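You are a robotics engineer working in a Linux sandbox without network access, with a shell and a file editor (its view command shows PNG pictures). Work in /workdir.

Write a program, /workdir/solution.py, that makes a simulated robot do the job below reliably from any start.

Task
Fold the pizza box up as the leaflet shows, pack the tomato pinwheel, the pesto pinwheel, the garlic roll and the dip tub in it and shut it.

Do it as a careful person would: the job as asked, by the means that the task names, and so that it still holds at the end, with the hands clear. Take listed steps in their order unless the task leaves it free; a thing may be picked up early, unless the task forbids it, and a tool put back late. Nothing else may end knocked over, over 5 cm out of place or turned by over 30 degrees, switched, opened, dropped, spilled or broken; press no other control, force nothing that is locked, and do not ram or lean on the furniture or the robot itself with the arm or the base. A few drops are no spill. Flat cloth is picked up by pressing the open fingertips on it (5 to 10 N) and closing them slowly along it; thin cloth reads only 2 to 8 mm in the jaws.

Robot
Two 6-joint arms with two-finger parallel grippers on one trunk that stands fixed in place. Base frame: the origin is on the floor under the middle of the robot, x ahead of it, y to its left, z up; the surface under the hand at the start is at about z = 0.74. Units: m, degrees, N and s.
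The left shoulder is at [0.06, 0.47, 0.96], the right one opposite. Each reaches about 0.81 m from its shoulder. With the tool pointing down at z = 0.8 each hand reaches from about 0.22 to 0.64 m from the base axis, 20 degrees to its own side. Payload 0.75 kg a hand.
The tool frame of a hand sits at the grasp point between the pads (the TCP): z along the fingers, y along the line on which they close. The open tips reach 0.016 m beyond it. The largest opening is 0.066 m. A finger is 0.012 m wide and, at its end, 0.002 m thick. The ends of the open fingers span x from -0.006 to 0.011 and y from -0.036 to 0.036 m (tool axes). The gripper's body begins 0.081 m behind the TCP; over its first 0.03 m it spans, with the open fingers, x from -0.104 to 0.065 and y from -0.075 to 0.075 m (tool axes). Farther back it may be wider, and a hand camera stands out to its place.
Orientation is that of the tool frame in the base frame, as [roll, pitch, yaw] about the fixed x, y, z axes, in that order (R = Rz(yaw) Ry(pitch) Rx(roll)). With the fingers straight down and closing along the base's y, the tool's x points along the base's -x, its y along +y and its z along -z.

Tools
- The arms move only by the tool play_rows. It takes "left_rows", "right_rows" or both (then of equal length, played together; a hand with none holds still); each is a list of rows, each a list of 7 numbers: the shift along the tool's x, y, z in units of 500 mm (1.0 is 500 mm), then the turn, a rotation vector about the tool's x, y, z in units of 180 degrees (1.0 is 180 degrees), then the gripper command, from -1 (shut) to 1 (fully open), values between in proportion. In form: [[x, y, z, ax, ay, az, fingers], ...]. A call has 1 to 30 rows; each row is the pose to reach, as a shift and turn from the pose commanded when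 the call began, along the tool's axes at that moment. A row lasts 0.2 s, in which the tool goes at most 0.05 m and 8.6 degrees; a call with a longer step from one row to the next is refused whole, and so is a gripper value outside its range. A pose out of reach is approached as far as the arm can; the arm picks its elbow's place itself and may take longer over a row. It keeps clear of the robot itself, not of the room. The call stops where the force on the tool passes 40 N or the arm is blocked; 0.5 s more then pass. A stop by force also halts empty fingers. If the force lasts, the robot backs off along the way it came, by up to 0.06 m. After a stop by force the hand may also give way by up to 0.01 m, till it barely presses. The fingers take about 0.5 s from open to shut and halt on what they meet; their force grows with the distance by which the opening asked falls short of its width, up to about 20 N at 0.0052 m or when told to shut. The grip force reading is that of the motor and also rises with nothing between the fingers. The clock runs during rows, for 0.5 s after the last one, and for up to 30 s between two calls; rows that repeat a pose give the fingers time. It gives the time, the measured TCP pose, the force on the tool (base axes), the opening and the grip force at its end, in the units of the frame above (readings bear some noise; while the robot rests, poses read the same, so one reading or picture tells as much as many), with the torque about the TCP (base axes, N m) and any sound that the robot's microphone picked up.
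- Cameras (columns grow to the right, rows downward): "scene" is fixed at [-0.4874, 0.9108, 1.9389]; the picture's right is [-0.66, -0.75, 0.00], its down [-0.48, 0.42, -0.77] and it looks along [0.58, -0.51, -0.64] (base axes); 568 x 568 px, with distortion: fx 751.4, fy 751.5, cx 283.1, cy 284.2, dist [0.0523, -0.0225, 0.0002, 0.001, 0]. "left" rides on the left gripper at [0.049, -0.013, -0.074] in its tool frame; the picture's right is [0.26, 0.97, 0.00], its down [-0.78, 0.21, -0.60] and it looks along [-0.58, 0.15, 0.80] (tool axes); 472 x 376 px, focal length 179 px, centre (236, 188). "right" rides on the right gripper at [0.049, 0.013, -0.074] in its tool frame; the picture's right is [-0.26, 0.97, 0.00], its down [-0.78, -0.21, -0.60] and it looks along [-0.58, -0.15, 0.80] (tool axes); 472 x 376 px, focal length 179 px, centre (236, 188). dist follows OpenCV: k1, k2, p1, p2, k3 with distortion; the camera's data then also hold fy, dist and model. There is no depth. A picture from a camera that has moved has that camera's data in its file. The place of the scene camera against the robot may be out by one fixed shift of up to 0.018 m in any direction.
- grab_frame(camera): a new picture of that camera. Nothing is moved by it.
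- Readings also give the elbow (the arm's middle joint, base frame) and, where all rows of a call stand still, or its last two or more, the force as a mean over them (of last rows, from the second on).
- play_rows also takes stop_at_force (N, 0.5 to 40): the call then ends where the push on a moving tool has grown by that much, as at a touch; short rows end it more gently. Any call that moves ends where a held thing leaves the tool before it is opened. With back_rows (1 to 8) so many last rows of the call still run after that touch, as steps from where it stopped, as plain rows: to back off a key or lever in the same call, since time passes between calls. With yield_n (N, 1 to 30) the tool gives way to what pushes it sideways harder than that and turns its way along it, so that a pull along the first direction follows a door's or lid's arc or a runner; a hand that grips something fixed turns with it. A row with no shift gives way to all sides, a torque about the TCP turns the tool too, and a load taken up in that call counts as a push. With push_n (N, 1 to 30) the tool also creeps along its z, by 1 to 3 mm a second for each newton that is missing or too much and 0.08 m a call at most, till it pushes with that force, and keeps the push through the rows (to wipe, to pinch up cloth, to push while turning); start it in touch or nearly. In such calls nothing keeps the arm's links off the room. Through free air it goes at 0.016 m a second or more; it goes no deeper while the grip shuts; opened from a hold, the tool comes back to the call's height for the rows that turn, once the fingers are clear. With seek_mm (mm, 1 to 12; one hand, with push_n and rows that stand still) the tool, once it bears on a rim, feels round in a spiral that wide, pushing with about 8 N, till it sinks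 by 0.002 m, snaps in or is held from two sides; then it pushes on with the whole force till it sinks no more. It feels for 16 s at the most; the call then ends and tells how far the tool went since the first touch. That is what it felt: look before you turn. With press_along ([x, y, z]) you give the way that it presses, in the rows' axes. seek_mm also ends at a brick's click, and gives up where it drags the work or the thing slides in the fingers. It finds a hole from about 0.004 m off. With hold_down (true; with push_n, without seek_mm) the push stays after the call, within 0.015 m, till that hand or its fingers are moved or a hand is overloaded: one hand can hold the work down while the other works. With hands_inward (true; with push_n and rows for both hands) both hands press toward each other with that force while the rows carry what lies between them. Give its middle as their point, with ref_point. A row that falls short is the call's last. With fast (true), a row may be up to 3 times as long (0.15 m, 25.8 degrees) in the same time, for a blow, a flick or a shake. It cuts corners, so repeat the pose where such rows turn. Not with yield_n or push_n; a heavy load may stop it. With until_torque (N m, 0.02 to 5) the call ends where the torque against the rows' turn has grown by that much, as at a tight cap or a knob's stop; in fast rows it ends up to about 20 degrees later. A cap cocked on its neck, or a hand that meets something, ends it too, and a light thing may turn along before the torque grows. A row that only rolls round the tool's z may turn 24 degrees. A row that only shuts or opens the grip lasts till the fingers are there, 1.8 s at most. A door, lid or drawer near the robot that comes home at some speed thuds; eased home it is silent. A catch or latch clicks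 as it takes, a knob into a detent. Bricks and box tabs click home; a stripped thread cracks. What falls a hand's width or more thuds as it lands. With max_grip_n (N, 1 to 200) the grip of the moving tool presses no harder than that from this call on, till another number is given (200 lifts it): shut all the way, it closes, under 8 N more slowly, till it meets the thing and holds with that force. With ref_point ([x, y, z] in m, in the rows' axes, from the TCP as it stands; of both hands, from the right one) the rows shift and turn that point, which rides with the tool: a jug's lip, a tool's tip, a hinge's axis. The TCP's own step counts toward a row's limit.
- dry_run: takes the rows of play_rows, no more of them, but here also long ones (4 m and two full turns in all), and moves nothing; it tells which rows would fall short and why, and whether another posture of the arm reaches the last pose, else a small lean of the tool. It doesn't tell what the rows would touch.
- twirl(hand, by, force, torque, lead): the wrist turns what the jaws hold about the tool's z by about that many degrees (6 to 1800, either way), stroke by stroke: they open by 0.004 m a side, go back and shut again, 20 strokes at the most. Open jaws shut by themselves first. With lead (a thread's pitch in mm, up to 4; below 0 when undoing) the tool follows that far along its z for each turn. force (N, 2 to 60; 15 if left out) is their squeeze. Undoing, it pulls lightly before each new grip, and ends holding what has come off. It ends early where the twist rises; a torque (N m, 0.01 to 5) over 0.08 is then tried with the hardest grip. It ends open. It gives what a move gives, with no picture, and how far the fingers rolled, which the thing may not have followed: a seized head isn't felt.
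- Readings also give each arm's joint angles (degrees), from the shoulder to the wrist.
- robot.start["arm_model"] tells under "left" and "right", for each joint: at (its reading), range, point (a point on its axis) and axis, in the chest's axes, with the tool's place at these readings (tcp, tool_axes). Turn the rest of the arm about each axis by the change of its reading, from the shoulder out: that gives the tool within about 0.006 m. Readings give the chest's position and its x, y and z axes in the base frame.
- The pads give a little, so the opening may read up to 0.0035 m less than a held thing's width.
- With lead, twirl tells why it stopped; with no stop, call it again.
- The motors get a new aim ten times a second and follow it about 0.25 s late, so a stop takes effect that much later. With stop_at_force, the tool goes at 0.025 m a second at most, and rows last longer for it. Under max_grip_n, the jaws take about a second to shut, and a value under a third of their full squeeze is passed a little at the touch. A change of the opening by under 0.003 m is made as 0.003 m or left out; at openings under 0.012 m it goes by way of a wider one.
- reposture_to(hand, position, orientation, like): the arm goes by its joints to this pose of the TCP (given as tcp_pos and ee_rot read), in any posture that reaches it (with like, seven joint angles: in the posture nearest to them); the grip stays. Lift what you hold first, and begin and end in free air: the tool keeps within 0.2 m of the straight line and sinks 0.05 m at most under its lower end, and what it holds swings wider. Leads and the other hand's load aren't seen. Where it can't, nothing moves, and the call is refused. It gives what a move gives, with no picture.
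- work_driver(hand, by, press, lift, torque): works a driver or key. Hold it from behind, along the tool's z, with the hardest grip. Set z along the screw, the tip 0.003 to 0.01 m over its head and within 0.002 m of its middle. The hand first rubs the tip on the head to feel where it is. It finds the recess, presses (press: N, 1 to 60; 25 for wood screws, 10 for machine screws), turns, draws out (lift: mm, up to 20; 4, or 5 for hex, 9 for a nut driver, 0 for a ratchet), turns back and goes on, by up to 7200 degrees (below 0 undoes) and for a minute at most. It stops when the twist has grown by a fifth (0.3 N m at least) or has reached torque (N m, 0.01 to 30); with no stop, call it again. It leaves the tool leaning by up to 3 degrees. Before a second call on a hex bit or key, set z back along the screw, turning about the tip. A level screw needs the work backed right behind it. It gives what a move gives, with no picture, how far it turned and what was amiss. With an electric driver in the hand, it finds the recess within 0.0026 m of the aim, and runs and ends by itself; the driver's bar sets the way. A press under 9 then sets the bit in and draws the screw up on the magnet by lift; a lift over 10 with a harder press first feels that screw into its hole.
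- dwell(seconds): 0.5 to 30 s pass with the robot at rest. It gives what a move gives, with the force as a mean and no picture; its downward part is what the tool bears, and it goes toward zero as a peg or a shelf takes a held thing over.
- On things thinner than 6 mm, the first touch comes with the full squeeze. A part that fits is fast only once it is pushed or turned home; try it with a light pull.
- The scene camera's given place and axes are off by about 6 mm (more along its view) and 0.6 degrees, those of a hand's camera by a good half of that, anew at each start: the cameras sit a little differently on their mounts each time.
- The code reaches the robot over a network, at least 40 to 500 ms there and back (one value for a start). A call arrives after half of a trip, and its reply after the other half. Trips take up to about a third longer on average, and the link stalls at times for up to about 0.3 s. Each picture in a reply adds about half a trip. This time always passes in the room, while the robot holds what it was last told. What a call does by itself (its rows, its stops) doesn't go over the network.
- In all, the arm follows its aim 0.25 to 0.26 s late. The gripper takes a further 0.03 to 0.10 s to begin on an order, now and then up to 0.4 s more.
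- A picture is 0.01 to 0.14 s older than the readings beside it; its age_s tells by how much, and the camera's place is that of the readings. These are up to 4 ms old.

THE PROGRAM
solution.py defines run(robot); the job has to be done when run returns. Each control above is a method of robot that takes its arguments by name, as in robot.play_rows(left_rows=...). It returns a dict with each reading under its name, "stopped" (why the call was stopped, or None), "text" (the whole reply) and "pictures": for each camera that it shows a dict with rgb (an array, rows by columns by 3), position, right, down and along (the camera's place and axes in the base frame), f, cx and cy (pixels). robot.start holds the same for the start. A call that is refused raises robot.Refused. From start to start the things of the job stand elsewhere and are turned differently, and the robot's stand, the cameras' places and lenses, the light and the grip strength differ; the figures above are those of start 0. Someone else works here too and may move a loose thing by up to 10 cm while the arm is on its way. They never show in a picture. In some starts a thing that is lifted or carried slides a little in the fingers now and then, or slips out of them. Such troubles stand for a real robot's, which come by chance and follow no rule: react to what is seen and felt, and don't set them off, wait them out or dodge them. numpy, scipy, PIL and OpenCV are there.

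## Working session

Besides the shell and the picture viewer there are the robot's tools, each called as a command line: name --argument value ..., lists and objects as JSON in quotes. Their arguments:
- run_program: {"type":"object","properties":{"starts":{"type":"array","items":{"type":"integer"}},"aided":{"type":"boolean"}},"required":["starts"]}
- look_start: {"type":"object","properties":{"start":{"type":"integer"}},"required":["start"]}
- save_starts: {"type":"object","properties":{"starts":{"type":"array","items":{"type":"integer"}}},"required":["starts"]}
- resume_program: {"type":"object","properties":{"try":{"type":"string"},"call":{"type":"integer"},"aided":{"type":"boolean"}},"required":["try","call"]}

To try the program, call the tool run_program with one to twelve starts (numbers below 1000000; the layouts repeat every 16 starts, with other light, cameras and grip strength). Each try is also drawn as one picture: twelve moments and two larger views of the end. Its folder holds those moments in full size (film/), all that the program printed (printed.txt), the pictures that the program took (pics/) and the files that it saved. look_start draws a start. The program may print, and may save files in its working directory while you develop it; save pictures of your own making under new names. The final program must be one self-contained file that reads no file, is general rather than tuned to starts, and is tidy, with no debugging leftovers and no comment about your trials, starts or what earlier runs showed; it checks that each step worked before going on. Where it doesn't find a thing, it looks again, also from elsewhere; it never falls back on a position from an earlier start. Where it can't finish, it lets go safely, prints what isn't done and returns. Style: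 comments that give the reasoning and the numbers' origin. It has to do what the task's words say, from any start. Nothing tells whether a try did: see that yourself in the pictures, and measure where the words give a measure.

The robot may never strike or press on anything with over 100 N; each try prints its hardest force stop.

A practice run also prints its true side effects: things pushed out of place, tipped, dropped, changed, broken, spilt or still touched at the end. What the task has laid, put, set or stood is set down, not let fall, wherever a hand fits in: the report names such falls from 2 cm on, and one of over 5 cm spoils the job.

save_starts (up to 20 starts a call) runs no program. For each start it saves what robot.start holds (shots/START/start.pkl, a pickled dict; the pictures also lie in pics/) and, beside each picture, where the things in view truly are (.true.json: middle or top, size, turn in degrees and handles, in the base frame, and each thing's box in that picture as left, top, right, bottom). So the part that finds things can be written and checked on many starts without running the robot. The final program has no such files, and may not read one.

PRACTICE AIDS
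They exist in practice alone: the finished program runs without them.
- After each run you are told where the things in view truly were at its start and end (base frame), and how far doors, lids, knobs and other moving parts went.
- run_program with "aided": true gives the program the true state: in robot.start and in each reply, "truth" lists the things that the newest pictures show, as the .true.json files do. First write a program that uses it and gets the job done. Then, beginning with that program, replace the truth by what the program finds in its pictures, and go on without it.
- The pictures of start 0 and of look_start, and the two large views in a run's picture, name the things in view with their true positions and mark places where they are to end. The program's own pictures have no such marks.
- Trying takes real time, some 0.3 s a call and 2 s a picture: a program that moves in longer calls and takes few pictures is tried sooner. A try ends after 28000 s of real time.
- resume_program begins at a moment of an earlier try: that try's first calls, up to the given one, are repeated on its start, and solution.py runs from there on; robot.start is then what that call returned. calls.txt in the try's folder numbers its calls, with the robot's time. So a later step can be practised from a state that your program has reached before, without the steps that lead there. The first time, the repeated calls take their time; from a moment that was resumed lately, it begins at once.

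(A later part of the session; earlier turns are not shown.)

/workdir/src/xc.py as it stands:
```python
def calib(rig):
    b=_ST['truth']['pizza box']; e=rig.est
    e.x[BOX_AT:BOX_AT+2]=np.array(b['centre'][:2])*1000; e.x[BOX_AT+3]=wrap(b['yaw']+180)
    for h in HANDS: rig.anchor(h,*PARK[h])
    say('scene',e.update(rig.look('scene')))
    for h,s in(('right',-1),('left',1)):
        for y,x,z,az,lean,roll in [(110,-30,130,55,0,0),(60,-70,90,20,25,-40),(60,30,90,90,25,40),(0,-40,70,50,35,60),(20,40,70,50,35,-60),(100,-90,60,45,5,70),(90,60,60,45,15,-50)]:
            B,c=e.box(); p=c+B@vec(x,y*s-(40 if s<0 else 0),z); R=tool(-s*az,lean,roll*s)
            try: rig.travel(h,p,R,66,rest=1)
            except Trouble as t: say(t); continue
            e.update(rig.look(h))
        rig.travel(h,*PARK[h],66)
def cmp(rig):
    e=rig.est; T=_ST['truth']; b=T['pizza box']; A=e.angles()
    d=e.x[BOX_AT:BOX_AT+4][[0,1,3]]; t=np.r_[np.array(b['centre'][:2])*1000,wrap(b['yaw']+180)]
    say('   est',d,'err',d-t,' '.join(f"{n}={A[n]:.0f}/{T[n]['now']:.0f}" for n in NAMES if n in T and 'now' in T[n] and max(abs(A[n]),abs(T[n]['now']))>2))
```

```bash
cd /workdir; ls; wc -l src/*.py; cat build.py; cat src/a_math.py src/b_box.py
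```

```text
build.py
cal.pkl
hull.npy
lib.py
mont.py
off.py
pics
runs
shots
solution.py
src
start0
t1.py
t2.py
t3.py
t4.py
t5.py
t6.py
t7.py
t8.py
t9.py
v
  142 src/a_math.py
  103 src/b_box.py
   44 src/base0.py
  193 src/c_est.py
  229 src/d_move.py
   60 src/dev.py
   20 src/e1.py
   20 src/e2.py
   13 src/e3.py
  467 src/e_job.py
   29 src/kin0.py
   72 src/vis0.py
   17 src/x1.py
   31 src/x2.py
   11 src/x3.py
   16 src/xc.py
 1467 total
#!/usr/bin/env python3
"""build.py EXP [run checkpoint] : dev solution.py from src/[a-z]_*.py + dev.py + src/EXP.py"""
import sys,glob,pickle,base64,zlib
s=''.join(open(f).read() for f in sorted(glob.glob('src/[a-y]_*.py')))
res=None
if len(sys.argv)>2:
    run=glob.glob(f'runs/{sys.argv[2]}*')[0]
    n,st=pickle.load(open(run+'/ck.pkl','rb'))[sys.argv[3]]; res=(n,base64.b64encode(zlib.compress(st)).decode(),sys.argv[3]); print('resume',run,n)
s+=f'RESUME={res!r}\n'+open('src/dev.py').read()+open('src/xc.py').read()+open(f'src/{sys.argv[1]}.py').read()
compile(s,'solution.py','exec'); open('solution.py','w').write(s)
from itertools import product

import cv2
import numpy as np
from scipy.ndimage import map_coordinates
from scipy.spatial.transform import Rotation

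# Lengths are millimetres and angles degrees throughout; only the calls to the robot use metres.
HANDS = ("left", "right")
UP = np.array([0.0, 0.0, 1.0])


def turn(vec):
    return cv2.Rodrigues(np.radians(np.asarray(vec, float)))[0]


def turn_vec(R):
    return Rotation.from_matrix(R).as_rotvec(degrees=True)


def Rx(a):
    return turn([a, 0, 0])


def Ry(a):
    return turn([0, a, 0])


def Rz(a):
    return turn([0, 0, a])


def vec(*a):
    return np.array(a, float)


def norm(v):
    return float(np.linalg.norm(v))


def unit(v):
    return np.asarray(v, float) / norm(v)


def cos(a):
    return np.cos(np.radians(a))


def sin(a):
    return np.sin(np.radians(a))


def atan2(y, x):
    return np.degrees(np.arctan2(y, x))


def wrap(a):
    return (a + 180) % 360 - 180


class Trouble(Exception):
    """A step did not come out as it should."""


# ---------------------------------------------------------------- the arm

# Link lengths from robot.start["arm_model"], with all joints turned back to zero.
UPPER = vec(59.55, 0, 300)
FORE = 300.0
WRIST_TO_TCP = 199.7
DOWN = np.diag([-1.0, 1.0, -1.0])
SHOULDER = {"left": vec(60, 470, 960), "right": vec(60, -470, 960)}


def forward(hand, q):
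    """TCP, tool axes and the six joints' axes and points."""
    s = SHOULDER[hand]
    R0 = Rz(q[0])
    elbow = s + R0 @ Ry(q[1]) @ UPPER
    R2 = R0 @ Ry(q[1] + q[2])
    wrist = elbow + R2[:, 2] * FORE
    R3 = R2 @ Rz(q[3])
    R = R3 @ Ry(q[4]) @ Rz(q[5])
    axes = np.array([UP, R0[:, 1], R0[:, 1], R2[:, 2], R3[:, 1], R[:, 2]])
    return wrist + R[:, 2] * WRIST_TO_TCP, R, axes, np.array([s, s, elbow, wrist, wrist, wrist])


def inverse(hand, p, R):
    """The joints for a tool pose (elbow up, wrist bent down), or None out of reach."""
    w = p - R[:, 2] * WRIST_TO_TCP - SHOULDER[hand]
    a, skew = norm(UPPER), atan2(UPPER[0], UPPER[2])
    c = (w @ w - a * a - FORE * FORE) / (2 * a * FORE)
    if c > 0.9995:
        return None
    bend = np.degrees(np.arccos(c))
    q0 = atan2(w[1], w[0])
    q1 = atan2(np.hypot(w[0], w[1]), w[2]) - atan2(FORE * sin(bend), a + FORE * c) - skew
    M = (Rz(q0) @ Ry(q1 + bend + skew)).T @ R
    q4 = np.degrees(np.arccos(np.clip(M[2, 2], -1, 1)))
    return vec(q0, q1, bend + skew, atan2(M[1, 2], M[0, 2]), q4, atan2(M[2, 1], -M[2, 0]))


def weight_torque(hand, q):
    """Rough torque of the arm's own weight on each joint (N m): three lumps, upper arm to hand."""
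    _, R, axes, at = forward(hand, q)
    torque = np.zeros(6)
    for last, kg, c in ((1, 0.8, 0.3 * at[1] + 0.7 * at[2]), (2, 0.75, 0.4 * at[2] + 0.6 * at[3]),
                        (5, 0.9, at[3] + 90 * R[:, 2] - 12 * R[:, 0])):
        arm = (c - at[:last + 1]) / 1000
        torque[:last + 1] += 9.81 * kg * (axes[:last + 1, 1] * arm[:, 0] - axes[:last + 1, 0] * arm[:, 1])
    return torque


def tool(azimuth, lean, roll=0.0):
    """Fingers leaning from straight down toward an azimuth; at roll 0 the camera is underneath."""
    return Rz(azimuth) @ Ry(-lean) @ DOWN @ Rz(roll)


def aimed(azimuth, lean, closing):
    """As tool(), rolled so that the tool's y lies as nearly as it can along `closing`."""
    z = tool(azimuth, lean)[:, 2]
    y = unit(closing - z * (z @ closing))
    return np.array([np.cross(y, z), y, z]).T


def balls(hand, q, gap):
    """The arm from the elbow on as spheres (x, y, z, radius); the first ten are the fingers."""
    p, R, _, at = forward(hand, q)
    lens = 13 if hand == "right" else -13
    local = [(x, s * (gap / 2 + y), z, r) for x, y, z, r in
             ((2.5, 2, 12, 5), (2, 5, 0, 9), (1, 9, -15, 13), (0, 12, -32, 18), (0, 15, -55, 24)) for s in (1, -1)]
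    local += [(0, y, -91, 25) for y in (-56, -28, 0, 28, 56)]
    local += [(50, lens, -82, 13), (-50, 0, -125, 16), (-88, 0, -116, 30), (-6, 0, -128, 32), (0, 0, -165, 28)]
    local = np.array(local, float)
    fore = [np.r_[at[3] + (at[2] - at[3]) * k / FORE, r] for k, r in ((0, 32), (50, 42), (95, 42), (150, 30), (210, 30))]
    return np.r_[np.c_[local[:, :3] @ R.T + p, local[:, 3]], fore]


def apart(a, b):
    return float((np.linalg.norm(a[:, None, :3] - b[:, :3], axis=2) - a[:, None, 3] - b[:, 3]).min())


# ---------------------------------------------------------------- the box

# Box frame: origin on the table under the middle of the base, +y toward the front wall, -y toward
# the lid, +x toward the side that is far from the robot. Outlines are those of the flat blank.
CARD = 3.0


def mirror(outline):
    return [(-x, y) for x, y in outline[::-1]]


def both(half):
    return half + mirror(half)


def blank():
    """name: (parent, a point of its crease, the crease's axis for folding inward, outline)."""
    panels = {
        "base": (None, (0, 0), (0, 0), both([(81.5, -86.5), (81.5, 86.5)])),
        "front": ("base", (0, 86.5), (1, 0), both([(81.6, 86.5), (81.6, 136.5)])),
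        "top": ("front", (0, 136.5), (1, 0), both([(78, 136.5), (78, 143.6)])),
        "inner": ("top", (0, 143.6), (1, 0),
                  both([(78, 143.6), (75.5, 192), (62, 192), (60, 195), (29, 195), (27, 192)])),
        "back": ("base", (0, -86.5), (-1, 0), both([(81.4, -136.6), (81.4, -86.5)])),
        "lid": ("back", (0, -136.6), (-1, 0), both([(77.2, -299), (77.3, -136.6)])),
        "flap": ("lid", (0, -299), (-1, 0), both([(60, -340.3), (71, -299)])),
    }
    for s, side in ((1, "far"), (-1, "near")):
        f = (lambda outline: outline) if s > 0 else mirror
        panels[side] = ("base", (81.5 * s, 0), (0, -s),
                        f([(81.5, -83.3), (131.5, -83.3), (131.5, 83.3), (81.5, 83.3)]))
        panels[side + " front ear"] = (side, (0, 83.3), (1, 0), f(
            [(84.9, 83.3), (129.7, 83.3), (129.7, 123.8), (119, 142.4), (84.9, 142.4)]))
        panels[side + " back ear"] = (side, (0, -83.3), (-1, 0), f(
            [(84.9, -139.4), (119.2, -139.4), (129.7, -120), (129.7, -83.3), (84.9, -83.3)]))
        panels[side + " wing"] = ("lid", (77.3 * s, 0), (0, -s), f(
            [(77.3, -291), (117.9, -275.5), (118, -188), (109.8, -169.3), (101.4, -156.6),
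             (93.5, -148.6), (86, -143.3), (77.3, -141.8)]))
    return {k: (v[0], vec(*v[1], CARD / 2), vec(*v[2], 0), np.array(v[3], float)) for k, v in panels.items()}


PANELS = blank()
NAMES = list(PANELS)
PANEL_BLOCK = {k: (np.r_[v[3].min(0), 0], np.r_[v[3].max(0), CARD]) for k, v in PANELS.items()}
SLOT = [(26.8, 77), (26.8, 81.5), (63.2, 81.5), (63.2, 77)]


def inside(outline, p):
    a, b = outline[:, None], np.roll(outline, -1, 0)[:, None]
    across = (a[..., 1] > p[:, 1]) != (b[..., 1] > p[:, 1])
    x = a[..., 0] + (b[..., 0] - a[..., 0]) * (p[:, 1] - a[..., 1]) / (b[..., 1] - a[..., 1] + 1e-9)
    return (across & (p[:, 0] < x)).sum(0) % 2 == 1


def edge_samples():
    """Points every 4 mm along the panels' rims: panel, place, outward normal, the panel beyond a crease."""
    rims = [(n, PANELS[n][3]) for n in NAMES] + [("base", np.array(s)) for s in (SLOT, mirror(SLOT))]
    panel, place, normal, beyond = [], [], [], []
    for name, outline in rims:
        for a, b in zip(outline, np.roll(outline, -1, 0)):
            length = norm(b - a)
            if length < 4:
                continue
            count, t = max(1, int(length / 4)), (b - a) / length
            p = a + np.outer(1.5 + (np.arange(count) + 0.5) / count * (length - 3), t)
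            n = vec(t[1], -t[0])
            other = np.full(count, -1)
            for k, m in enumerate(NAMES):
                if m != name:
                    other[inside(PANELS[m][3], p + n)] = k
            panel += [NAMES.index(name)] * count
            place += list(p)
            normal += [n] * count
            beyond += list(other)
    return np.array(panel), np.array(place), np.array(normal), np.array(beyond)


EDGE_PANEL, EDGE_PLACE, EDGE_NORMAL, EDGE_BEYOND = edge_samples()


def ancestry():
    moves = np.zeros((len(NAMES), len(NAMES)), bool)
    for i, name in enumerate(NAMES):
        while name != "base":
            moves[i, NAMES.index(name)] = True
            name = PANELS[name][0]
    return moves


MOVED_BY = ancestry()


def fold(angles, R=np.eye(3), t=np.zeros(3)):
    """For each panel the map (R, t) from the flat blank to its folded place."""
    out = {"base": (R, t)}
    for name, (parent, pivot, axis, _) in PANELS.items():
        if parent:
            Rp, tp = out[parent]
            Q = turn(axis * angles.get(name, 0.0))
            out[name] = (Rp @ Q, tp + Rp @ (pivot - Q @ pivot))
    return out
```

```bash
cd /workdir; cat src/c_est.py src/d_move.py
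```

```text
# ---------------------------------------------------------------- seeing


class Camera:
    """A picture with the place it was taken from."""

    def __init__(self, name, pic, q=None):
        self.name, self.q, self.rgb = name, q, np.asarray(pic["rgb"])
        self.given = (np.array(pic["position"]) * 1000, np.array([pic["right"], pic["down"], pic["along"]]).T)
        self.p, self.R = self.given
        self.f = vec(pic["f"], pic.get("fy", pic["f"]))
        self.centre = vec(pic["cx"], pic["cy"]) - 0.5
        self.dist = np.array(pic["dist"]) if "dist" in pic else None
        im = self.rgb.astype(np.float32)
        self.light = cv2.GaussianBlur(im.mean(2), (0, 0), 0.7)
        # Card is far redder than it is blue; the table, the leaflet and the robot are grey.
        self.brown = cv2.GaussianBlur(im[..., 0] - im[..., 2], (0, 0), 0.7)

    def project(self, P):
        Q = (P - self.p) @ self.R
        x = Q[..., :2] / np.maximum(Q[..., 2:], 1.0)
        if self.dist is not None:
            k1, k2, p1, p2, k3 = self.dist
            r2, a, b = np.minimum((x * x).sum(-1, keepdims=True), 1), x[..., :1], x[..., 1:]
            x = x * (1 + r2 * (k1 + r2 * (k2 + r2 * k3))) + np.concatenate(
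                [2 * p1 * a * b + p2 * (r2 + 2 * a * a), p1 * (r2 + 2 * b * b) + 2 * p2 * a * b], -1)
        return x * self.f + self.centre

    def sample(self, image, u, outside=np.nan):
        return map_coordinates(image, [u[..., 1], u[..., 0]], order=1, cval=outside)


# Layout of the estimate: for each arm 6 joint offsets, 2 flexes under weight and the camera's seat
# (shift, turn); the scene camera's seat; the box's x, y, table height and yaw; one angle a crease.
ARM_AT = {"left": 0, "right": 14}
SCENE_AT, BOX_AT, CREASE_AT = 28, 34, 38
STATE = CREASE_AT + len(NAMES)


class Estimate:
    """All that is only known from pictures, as one Gaussian, updated picture by picture."""

    def __init__(self):
        arm = [0.7, 0.5, 0.5, 2.0, 0.7, 4.0, 0.05, 0.1, 2.2, 2.2, 2.2, 0.4, 0.4, 0.4]
        spread = vec(*arm, *arm, 12, 12, 12, 0.7, 0.7, 0.7, 20, 20, 0.5, 4, *[0.02] * len(NAMES))
        self.x, self.C = np.zeros(STATE), np.diag(spread ** 2)
        self.x[BOX_AT + 2] = 740

    def joint_error(self, hand, q, x=None):
        x = (self.x if x is None else x)[ARM_AT[hand]:]
        return x[:6] + vec(0, x[6], x[7], 0, 0, 0) * weight_torque(hand, q)

    def box(self, x=None):
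        x = self.x if x is None else x
        return Rz(x[BOX_AT + 3]), x[BOX_AT:BOX_AT + 3].copy()

    def angles(self, x=None):
        return dict(zip(NAMES, (self.x if x is None else x)[CREASE_AT:STATE]))

    def panels(self, x=None):
        return fold(self.angles(x), *self.box(x))

    def reset(self, i, value, spread):
        self.x[i] = value
        self.C[i, :] = self.C[:, i] = 0
        self.C[i, i] = spread ** 2

    def expect(self, name, angle, spread):
        self.reset(CREASE_AT + NAMES.index(name), angle, spread)

    def shaken(self, shift, yaw):
        for i, s in ((0, shift), (1, shift), (3, yaw)):
            self.C[BOX_AT + i, BOX_AT + i] += s * s

    def seat(self, cam, x):
        """Put the camera where x says (x[STATE:] is this picture's own small error).

        Returns the screws (index, turn axis, point, shift) by which the entries of x move it."""
        p, R = cam.given
        eye, none = np.eye(3), np.zeros(3)
        if cam.name == "scene":
            i, pivot, frame, screws = SCENE_AT, p, eye, []
        else:
            a = ARM_AT[cam.name]
            p0, R0 = forward(cam.name, cam.q)[:2]
            pivot, frame, axes, at = forward(cam.name, cam.q + self.joint_error(cam.name, cam.q, x))
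            p, R, i = pivot + frame @ R0.T @ (p - p0), frame @ R0.T @ R, a + 8
            load = weight_torque(cam.name, cam.q)
            screws = [(a + j, axes[j], at[j], none) for j in range(6)]
            screws += [(a + 5 + j, axes[j] * load[j], at[j], none) for j in (1, 2)]
        for first, axes in ((i, frame), (STATE, eye)):
            p, R = p + axes @ x[first:first + 3], turn(axes @ x[first + 3:first + 6]) @ R
            screws += [(first + j, none, p, axes[:, j]) for j in range(3)]
            screws += [(first + 3 + j, axes[:, j], p, none) for j in range(3)]
        cam.p, cam.R = p, R
        return screws

    def place(self, cam):
        self.seat(cam, np.r_[self.x, np.zeros(6)])
        return cam

    def rims(self, cam, x):
        """The rim samples on the faces that look toward the camera: places and outward normals."""
        panels = self.panels(x)
        P, N = np.zeros((len(EDGE_PANEL), 3)), np.zeros((len(EDGE_PANEL), 3))
        facing = np.zeros(len(EDGE_PANEL))
        for k, name in enumerate(NAMES):
            R, t = panels[name]
            m = EDGE_PANEL == k
            mid = EDGE_PLACE[m] @ R[:, :2].T + R[:, 2] * CARD / 2 + t
            facing[m] = (cam.p - mid) @ R[:, 2] / np.linalg.norm(cam.p - mid, axis=1)
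            P[m] = mid + np.outer(np.sign(facing[m]), R[:, 2] * CARD / 2)
            N[m] = EDGE_NORMAL[m] @ R[:, :2].T
        return panels, P, N, facing

    @staticmethod
    def crossings(cam, panels, P):
        """For the sight line to each point: is card in front of it, is card behind it?"""
        ray = P - cam.p
        depth = np.linalg.norm(ray, axis=1)
        before, behind = np.zeros(len(P), bool), np.zeros(len(P), bool)
        for name, (R, t) in panels.items():
            o, d = (cam.p - t) @ R, ray @ R
            s = (CARD / 2 - o[2]) / np.where(abs(d[:, 2]) < 1e-6, 1e-6, d[:, 2])
            hit = (s > 0) & inside(PANELS[name][3], o[:2] + s[:, None] * d[:, :2])
            before |= hit & (s * depth < depth - 2)
            behind |= hit & (s * depth >= depth - 2)
        return before, behind

    def update(self, cam, hidden=None, rounds=7):
        """Pull the estimate onto the card's edges in a picture. Returns (matched, expected) samples."""
        own = [0.2] * 3 + [0.01] * 3 if cam.name == "scene" else [0.7] * 3 + [0.15] * 3
        prior = np.r_[self.x, np.zeros(6)]
        C = np.zeros((STATE + 6, STATE + 6))
        C[:STATE, :STATE], C[STATE:, STATE:] = self.C, np.diag(vec(*own) ** 2)
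        info, x, wide = np.linalg.inv(C), prior.copy(), C
        level = np.percentile(cam.brown, 92)
        robot = cv2.dilate((cv2.blur(cam.light, (7, 7)) < 48).astype(np.float32), np.ones((5, 5)))
        for k in range(rounds):
            screws = self.seat(cam, x)
            panels, P, N, facing = self.rims(cam, x)
            u = cam.project(P)
            ok = (EDGE_BEYOND < 0) & ((P - cam.p) @ cam.R[:, 2] > 25) & (abs(facing) > 0.12)
            ok &= cam.sample(robot, u, 1) == 0
            i = np.flatnonzero(ok)
            before, behind = self.crossings(cam, panels, P[i] + N[i] * 1.5)
            i = i[~before & ~behind]
            P, N, u = P[i], N[i], u[i]
            if len(i) < 8:
                return 0, len(i)
            D = np.stack([cam.project(P + e * 0.1) - u for e in np.eye(3)], -1) * 10
            tangent = np.cross(np.array([panels[n][0][:, 2] for n in NAMES])[EDGE_PANEL[i]], N)
            n = np.einsum("nij,nj->ni", D, tangent)[:, ::-1] * [1, -1]
            n /= np.linalg.norm(n, axis=1)[:, None] + 1e-9
            n *= np.sign(np.einsum("ni,nij,nj->n", n, D, N))[:, None]
            g = np.einsum("ni,nij->nj", n, D)
            J = np.zeros((len(i), STATE + 6))
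            swing = lambda axis, at: (g * np.cross(np.radians(axis), P - at)).sum(1)
            for j, axis, at, shift in screws:
                J[:, j] = -swing(axis, at) - g @ shift
            J[:, BOX_AT:BOX_AT + 3] = g
            J[:, BOX_AT + 3] = swing(UP, x[BOX_AT:BOX_AT + 3])
            for j, name in enumerate(NAMES):
                R, t = panels[name]
                J[:, CREASE_AT + j] = swing(R @ PANELS[name][2], R @ PANELS[name][1] + t) * MOVED_BY[EDGE_PANEL[i], j]
            # Search as far as the doubt that is left; it is narrowed from round to round.
            reach = np.clip(2.5 * np.sqrt(((J @ wide) * J).sum(1)), 2.5, 30)
            s = np.arange(-np.ceil(reach.max()) - 1.5, np.ceil(reach.max()) + 1.6, 0.5)
            line = u[:, None] + s[:, None] * n[:, None]
            profile = cam.sample(cam.brown, line)
            fall, s = np.nan_to_num(profile[:, :-4] - profile[:, 4:]), s[2:-2]
            fall[cam.sample(robot, line[:, 2:-2], 1) > 0] = 0
            best = np.argmax(fall * np.exp(-0.4 * (s / reach[:, None]) ** 2) * (abs(s) <= reach[:, None]), 1)
            best, row = np.clip(best, 1, len(s) - 2), np.arange(len(i))
            a, b, c = fall[row, best - 1], fall[row, best], fall[row, best + 1]
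            miss = s[best] + 0.5 * np.clip((a - c) / (2 * np.minimum(a - 2 * b + c, -1e-6)), -1, 1)
            found = (b > 0.2 * level) & (a > 0) & (c > 0)
            step, scale = np.zeros(STATE + 6), np.maximum(0.6, reach / 5)
            for _ in range(5):
                # Neighbouring samples share their errors, so four of them count as one.
                w = found / (1 + ((miss - J @ step) / scale) ** 2) ** 1.5 / scale ** 2 / 4
                H = info + J.T @ (J * w[:, None])
                step = np.linalg.solve(H, J.T @ (w * miss) + info @ (prior - x))
            x = x + step
            post = np.linalg.inv(H)
            wide = post + C * 0.3 ** (k + 1)
        good = found & (abs(miss - J @ step) < 1.2)
        self.seat(cam, x)
        self.x, self.C = x[:STATE], (post + post.T)[:STATE, :STATE] / 2
        cam.fit = (u, miss[:, None] * n + u, found, good, i)
        return int(good.sum()), len(i)


# ---------------------------------------------------------------- moving

# Where a joint comes to rest against its command (degrees), after rising and after falling:
# a fixed part plus a part per N m of the arm's weight. Measured on slow steps in free air.
TRAIL_RISING = (vec(-0.18, -0.27, -0.49, -0.15, -0.25, -0.1), vec(0, 0.061, 0.11, 0, 0.27, 0))
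TRAIL_FALLING = (vec(0.17, 0.62, 0.21, 0.15, 0.19, 0.1), vec(0, 0.242, 0.167, 0, 0.27, 0))
# The middle of the line between the two fingertips, in tool axes.
TIP = vec(2.5, 0, 16)
OPEN = 66.0
# The joints' servo stiffness (N m a degree) and the range that they may be sent to.
STIFFNESS = vec(2.5, 4.6, 4.0, 1.4, 0.65, 0.2)
LOWEST, HIGHEST = vec(-170, -100, 14, -170, 4, -170), vec(170, 69, 170, 170, 120, 170)


OTHER = {"left": "right", "right": "left"}
PARK = {"left": (vec(330, 400, 980), tool(-10, 10)), "right": (vec(330, -400, 980), tool(10, 10))}


class Arm:
    def __init__(self, hand, reading, estimate):
        self.hand, self.est = hand, estimate
        self.read(reading)
        self.gap = OPEN
        self.lose_command()

    def lose_command(self):
        """At the start and after a stop the last command is known only from where the arm has sagged to."""
        self.goal, self.way, self.adrift = self.q.copy(), np.zeros(6), True
        self.sent = forward(self.hand, self.q - self.trail(self.q))[:2]
        self.relax()

    def read(self, r):
        h = self.hand
        p, R = np.array(r[h + "_tcp_pos"]) * 1000, Rotation.from_euler("xyz", r[h + "_ee_rot"], degrees=True)
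        self.q = inverse(h, p, R.as_matrix())
        if self.q is None:
            self.q = np.delete(r[h + "_joint angles"], 2) * (vec(-1, 1, 1, -1, 1, -1) if h == "left" else 1)
        self.force, self.width = np.array(r[h + "_force"]), r[h + "_grip_width"] * 1000

    def trail(self, q):
        load = weight_torque(self.hand, q)
        rising, falling = (a + b * load for a, b in (TRAIL_RISING, TRAIL_FALLING))
        return (rising * (1 + self.way) + falling * (1 - self.way)) / 2

    def pose(self, q=None):
        """Where the fingertips truly are, and the tool's true axes."""
        q = self.q if q is None else q
        p, R = forward(self.hand, q + self.est.joint_error(self.hand, q))[:2]
        return p + R @ TIP, R

    def aim(self):
        return self.pose(self.goal)

    def reaches(self, p, R):
        q = inverse(self.hand, p - R @ TIP, R)
        return q is not None and (q >= LOWEST).all() and (q <= HIGHEST).all()

    def joints_for(self, p, R):
        q = inverse(self.hand, p - R @ TIP, R)
        if not self.reaches(p, R):
            raise Trouble(f"the {self.hand} arm can't reach {np.round(p)} {q}")
        return q - self.est.joint_error(self.hand, q)

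    def relax(self):
        self.push, self.trim = np.zeros(3), np.zeros(6)

    def lever(self, q):
        """Joint torques (N m) for each newton at the fingertips."""
        p, R, axes, at = forward(self.hand, q)
        return np.cross(axes, p + R @ TIP - at) / 1000

    def command(self, q):
        """The pose to send so that the joints come to rest at q, given the way each one turns."""
        self.way = np.clip(self.way + (q - self.goal) / 0.06, -1, 1)
        self.goal = q
        return forward(self.hand, q - self.trail(q) + self.trim + self.lever(q) @ self.push / STIFFNESS)[:2]


class Rig:
    """The robot with both arms steered by true fingertip poses."""

    def __init__(self, robot):
        self.robot, self.est = robot, Estimate()
        self.arm = {h: Arm(h, robot.start, self.est) for h in HANDS}
        self.blocks = {"table": ((265, -900, 0), (2000, 900, 740)), "stand": ((-900, -900, 0), (180, 900, 838)),
                       "leaflet": ((640, -240, 0), (900, 240, 1050)), "food": ((290, 185, 0), (700, 420, 783))}

    def took(self, reply):
        self.reply = reply
        for arm in self.arm.values():
            arm.read(reply)

    def anchor(self, hand, p, R):
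        """Rows are relative to the last command, so set that once by an absolute move."""
        arm = self.arm[hand]
        arm.goal, arm.trim = arm.q, np.zeros(6)
        p, R = arm.sent = arm.command(arm.joints_for(p, R))
        self.took(self.robot.reposture_to(hand=hand, position=(p / 1000).tolist(),
                                          orientation=Rotation.from_matrix(R).as_euler("xyz", degrees=True).tolist()))

    def play(self, tracks, **options):
        """tracks: for each hand a list of (joints, gap), one a row. Returns why it stopped, or None."""
        count = max(len(t) for t in tracks.values())
        poses = {h: [self.arm[h].sent + (self.arm[h].gap,)] for h in tracks}
        for k in range(count):
            new = {}
            for h, track in tracks.items():
                q, gap, *push = track[min(k, len(track) - 1)]
                self.arm[h].push = push[0] if push else self.arm[h].push
                new[h] = self.arm[h].command(q) + (gap,)
            # The limits of a row are 50 mm and 8.6 degrees.
            parts = int(np.ceil(max(1, *(max(norm(new[h][0] - poses[h][-1][0]) / 48,
                                             norm(turn_vec(poses[h][-1][1].T @ new[h][1])) / 8.3) for h in tracks))))
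            for h, (p, R, gap) in new.items():
                p0, R0, _ = poses[h][-1]
                w = turn_vec(R0.T @ R)
                poses[h] += [(p0 + (p - p0) * j / parts, R0 @ turn(w * j / parts), gap) for j in range(1, parts + 1)]
        first, total = 1, len(poses[h])
        while first < total:
            rows = {}
            for h in tracks:
                arm, part = self.arm[h], poses[h][first:first + 30]
                p0, R0 = arm.sent
                rows[h + "_rows"] = [np.r_[R0.T @ (p - p0) / 500, turn_vec(R0.T @ R) / 180,
                                           np.clip(2 * gap / OPEN - 1, -1, 1)].tolist() for p, R, gap in part]
                arm.sent, arm.gap = part[-1][:2], part[-1][2]
            self.took(self.robot.play_rows(**rows, **options))
            stopped = self.reply["stopped"]
            if stopped:
                for h in tracks:
                    self.arm[h].lose_command()
            short = [k + ": " + str(v) for k, v in self.reply.items() if "out of reach" in k]
            if stopped or short:
                raise Trouble(stopped or short[0])
            first += 30

    def track(self, hand, points, step):
        """Rows along straight lines through (tip, axes[, gap[, push]]) points, `step` mm a row."""
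        arm = self.arm[hand]
        (p0, R0), gap0, push0, rows = arm.aim(), arm.gap, arm.push, []
        for point in points:
            p, R, gap, push = tuple(point) + (gap0, push0)[len(point) - 2:]
            w = turn_vec(R0.T @ R)
            n = int(np.ceil(max(norm(p - p0) / step, norm(w) / min(7.0, step * 0.6), abs(gap - gap0) / (2 * step),
                                norm(push - push0) / 6, 1e-3)))
            for k in np.arange(1, n + 1) / n:
                rows.append((arm.joints_for(p0 + (p - p0) * k, R0 @ turn(w * k)), gap0 + (gap - gap0) * k,
                             push0 + (push - push0) * k))
            p0, R0, gap0, push0 = p, R, gap, push
        if step < 8:
            # Take up the joints' friction before the tips have anywhere to go.
            lead = rows[0][0] - arm.goal
            rows.insert(0, (arm.goal + np.clip(lead, -0.12, 0.12), arm.gap))
        return rows

    def move(self, step=35.0, rest=0, options={}, **paths):
        tracks = {h: self.track(h, path, step) for h, path in paths.items()}
        return self.play({h: t + t[-1:] * rest for h, t in tracks.items()}, **options)

    def distances(self, spheres):
        """How far some spheres are from the furniture, the food and the box."""
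        p, r = spheres[:, :3], spheres[:, 3]
        to_block = lambda p, lo, hi: (np.linalg.norm(p - np.clip(p, lo, hi), axis=1) - r).min()
        far = {name: to_block(p, lo, hi) for name, (lo, hi) in self.blocks.items()}
        far["box"] = min(to_block((p - t) @ R, *PANEL_BLOCK[name]) for name, (R, t) in self.shape.items())
        return far

    def room(self, hand, q, gap):
        mine, other = balls(hand, q + self.est.joint_error(hand, q), gap), self.arm[OTHER[hand]]
        return dict(self.distances(mine), arm=apart(mine, balls(other.hand, other.goal, other.gap)))

    def route(self, hand, q1, gap):
        """Joint rows through free air: straight in the joints if that is clear, else over the top."""
        arm = self.arm[hand]
        self.shape = self.est.panels()
        widest = max(gap, arm.gap)
        free = lambda q: min(self.room(hand, q, widest).values())

        def raised(q, by):
            p, R = arm.pose(q)
            back = unit((SHOULDER[hand] - p) * [1, 1, 0])
            for share in (0, 0.3, 0.6, 1):
                if arm.reaches(p + by * (UP + share * back), R):
                    return arm.joints_for(p + by * (UP + share * back), R)
            return q

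        def rows(*stops):
            out = []
            for a, b in zip(stops, stops[1:]):
                n = int(np.ceil(max(abs(b - a) / vec(3, 3, 3.5, 6, 6, 7)) + 1e-6))
                out += [a + (b - a) * k / n for k in range(1, n + 1)]
            return out

        q0, home = arm.goal, arm.joints_for(*PARK[hand])
        enough = min(15, free(q0) - 1, free(q1) - 1)
        ways = [(), *[(raised(q0, by), raised(q1, by)) for by in (30, 70, 120)]]
        ways += [(ways[2][0], home, ways[2][1]), (ways[3][0], home, ways[3][1])]
        best = None
        for way in ways:
            track = rows(q0, *way, q1)
            least = min(map(free, track))
            if best is None or least > best[0]:
                best = least, track
            if least >= enough:
                break
        if best[0] < min(enough, 0) - 3:
            raise Trouble(f"the {hand} hand has no free way")
        return best[1]

    def travel(self, hand, p, R, gap, rest=0):
        track = self.route(hand, self.arm[hand].joints_for(p, R), gap)
        self.play({hand: [(q, gap) for q in track + track[-1:] * rest]})

    def settle(self, hand, within=1.5, most=12.0, tries=3):
        """Make up for the give of the joints under load, by at most `most` mm."""
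        arm = self.arm[hand]
        for _ in range(tries):
            miss = norm(arm.aim()[0] - arm.pose()[0])
            if miss < within or most <= 0:
                break
            arm.trim = arm.trim + (arm.goal - arm.q) * min(0.9, most / miss)
            most -= 0.9 * miss
            self.play({hand: [(arm.goal, arm.gap)] * 2})

    def look(self, name):
        pic = self.robot.grab_frame(camera=name)["pictures"][name]
        return self.est.place(Camera(name, pic, self.arm[name].q if name in HANDS else None))
```

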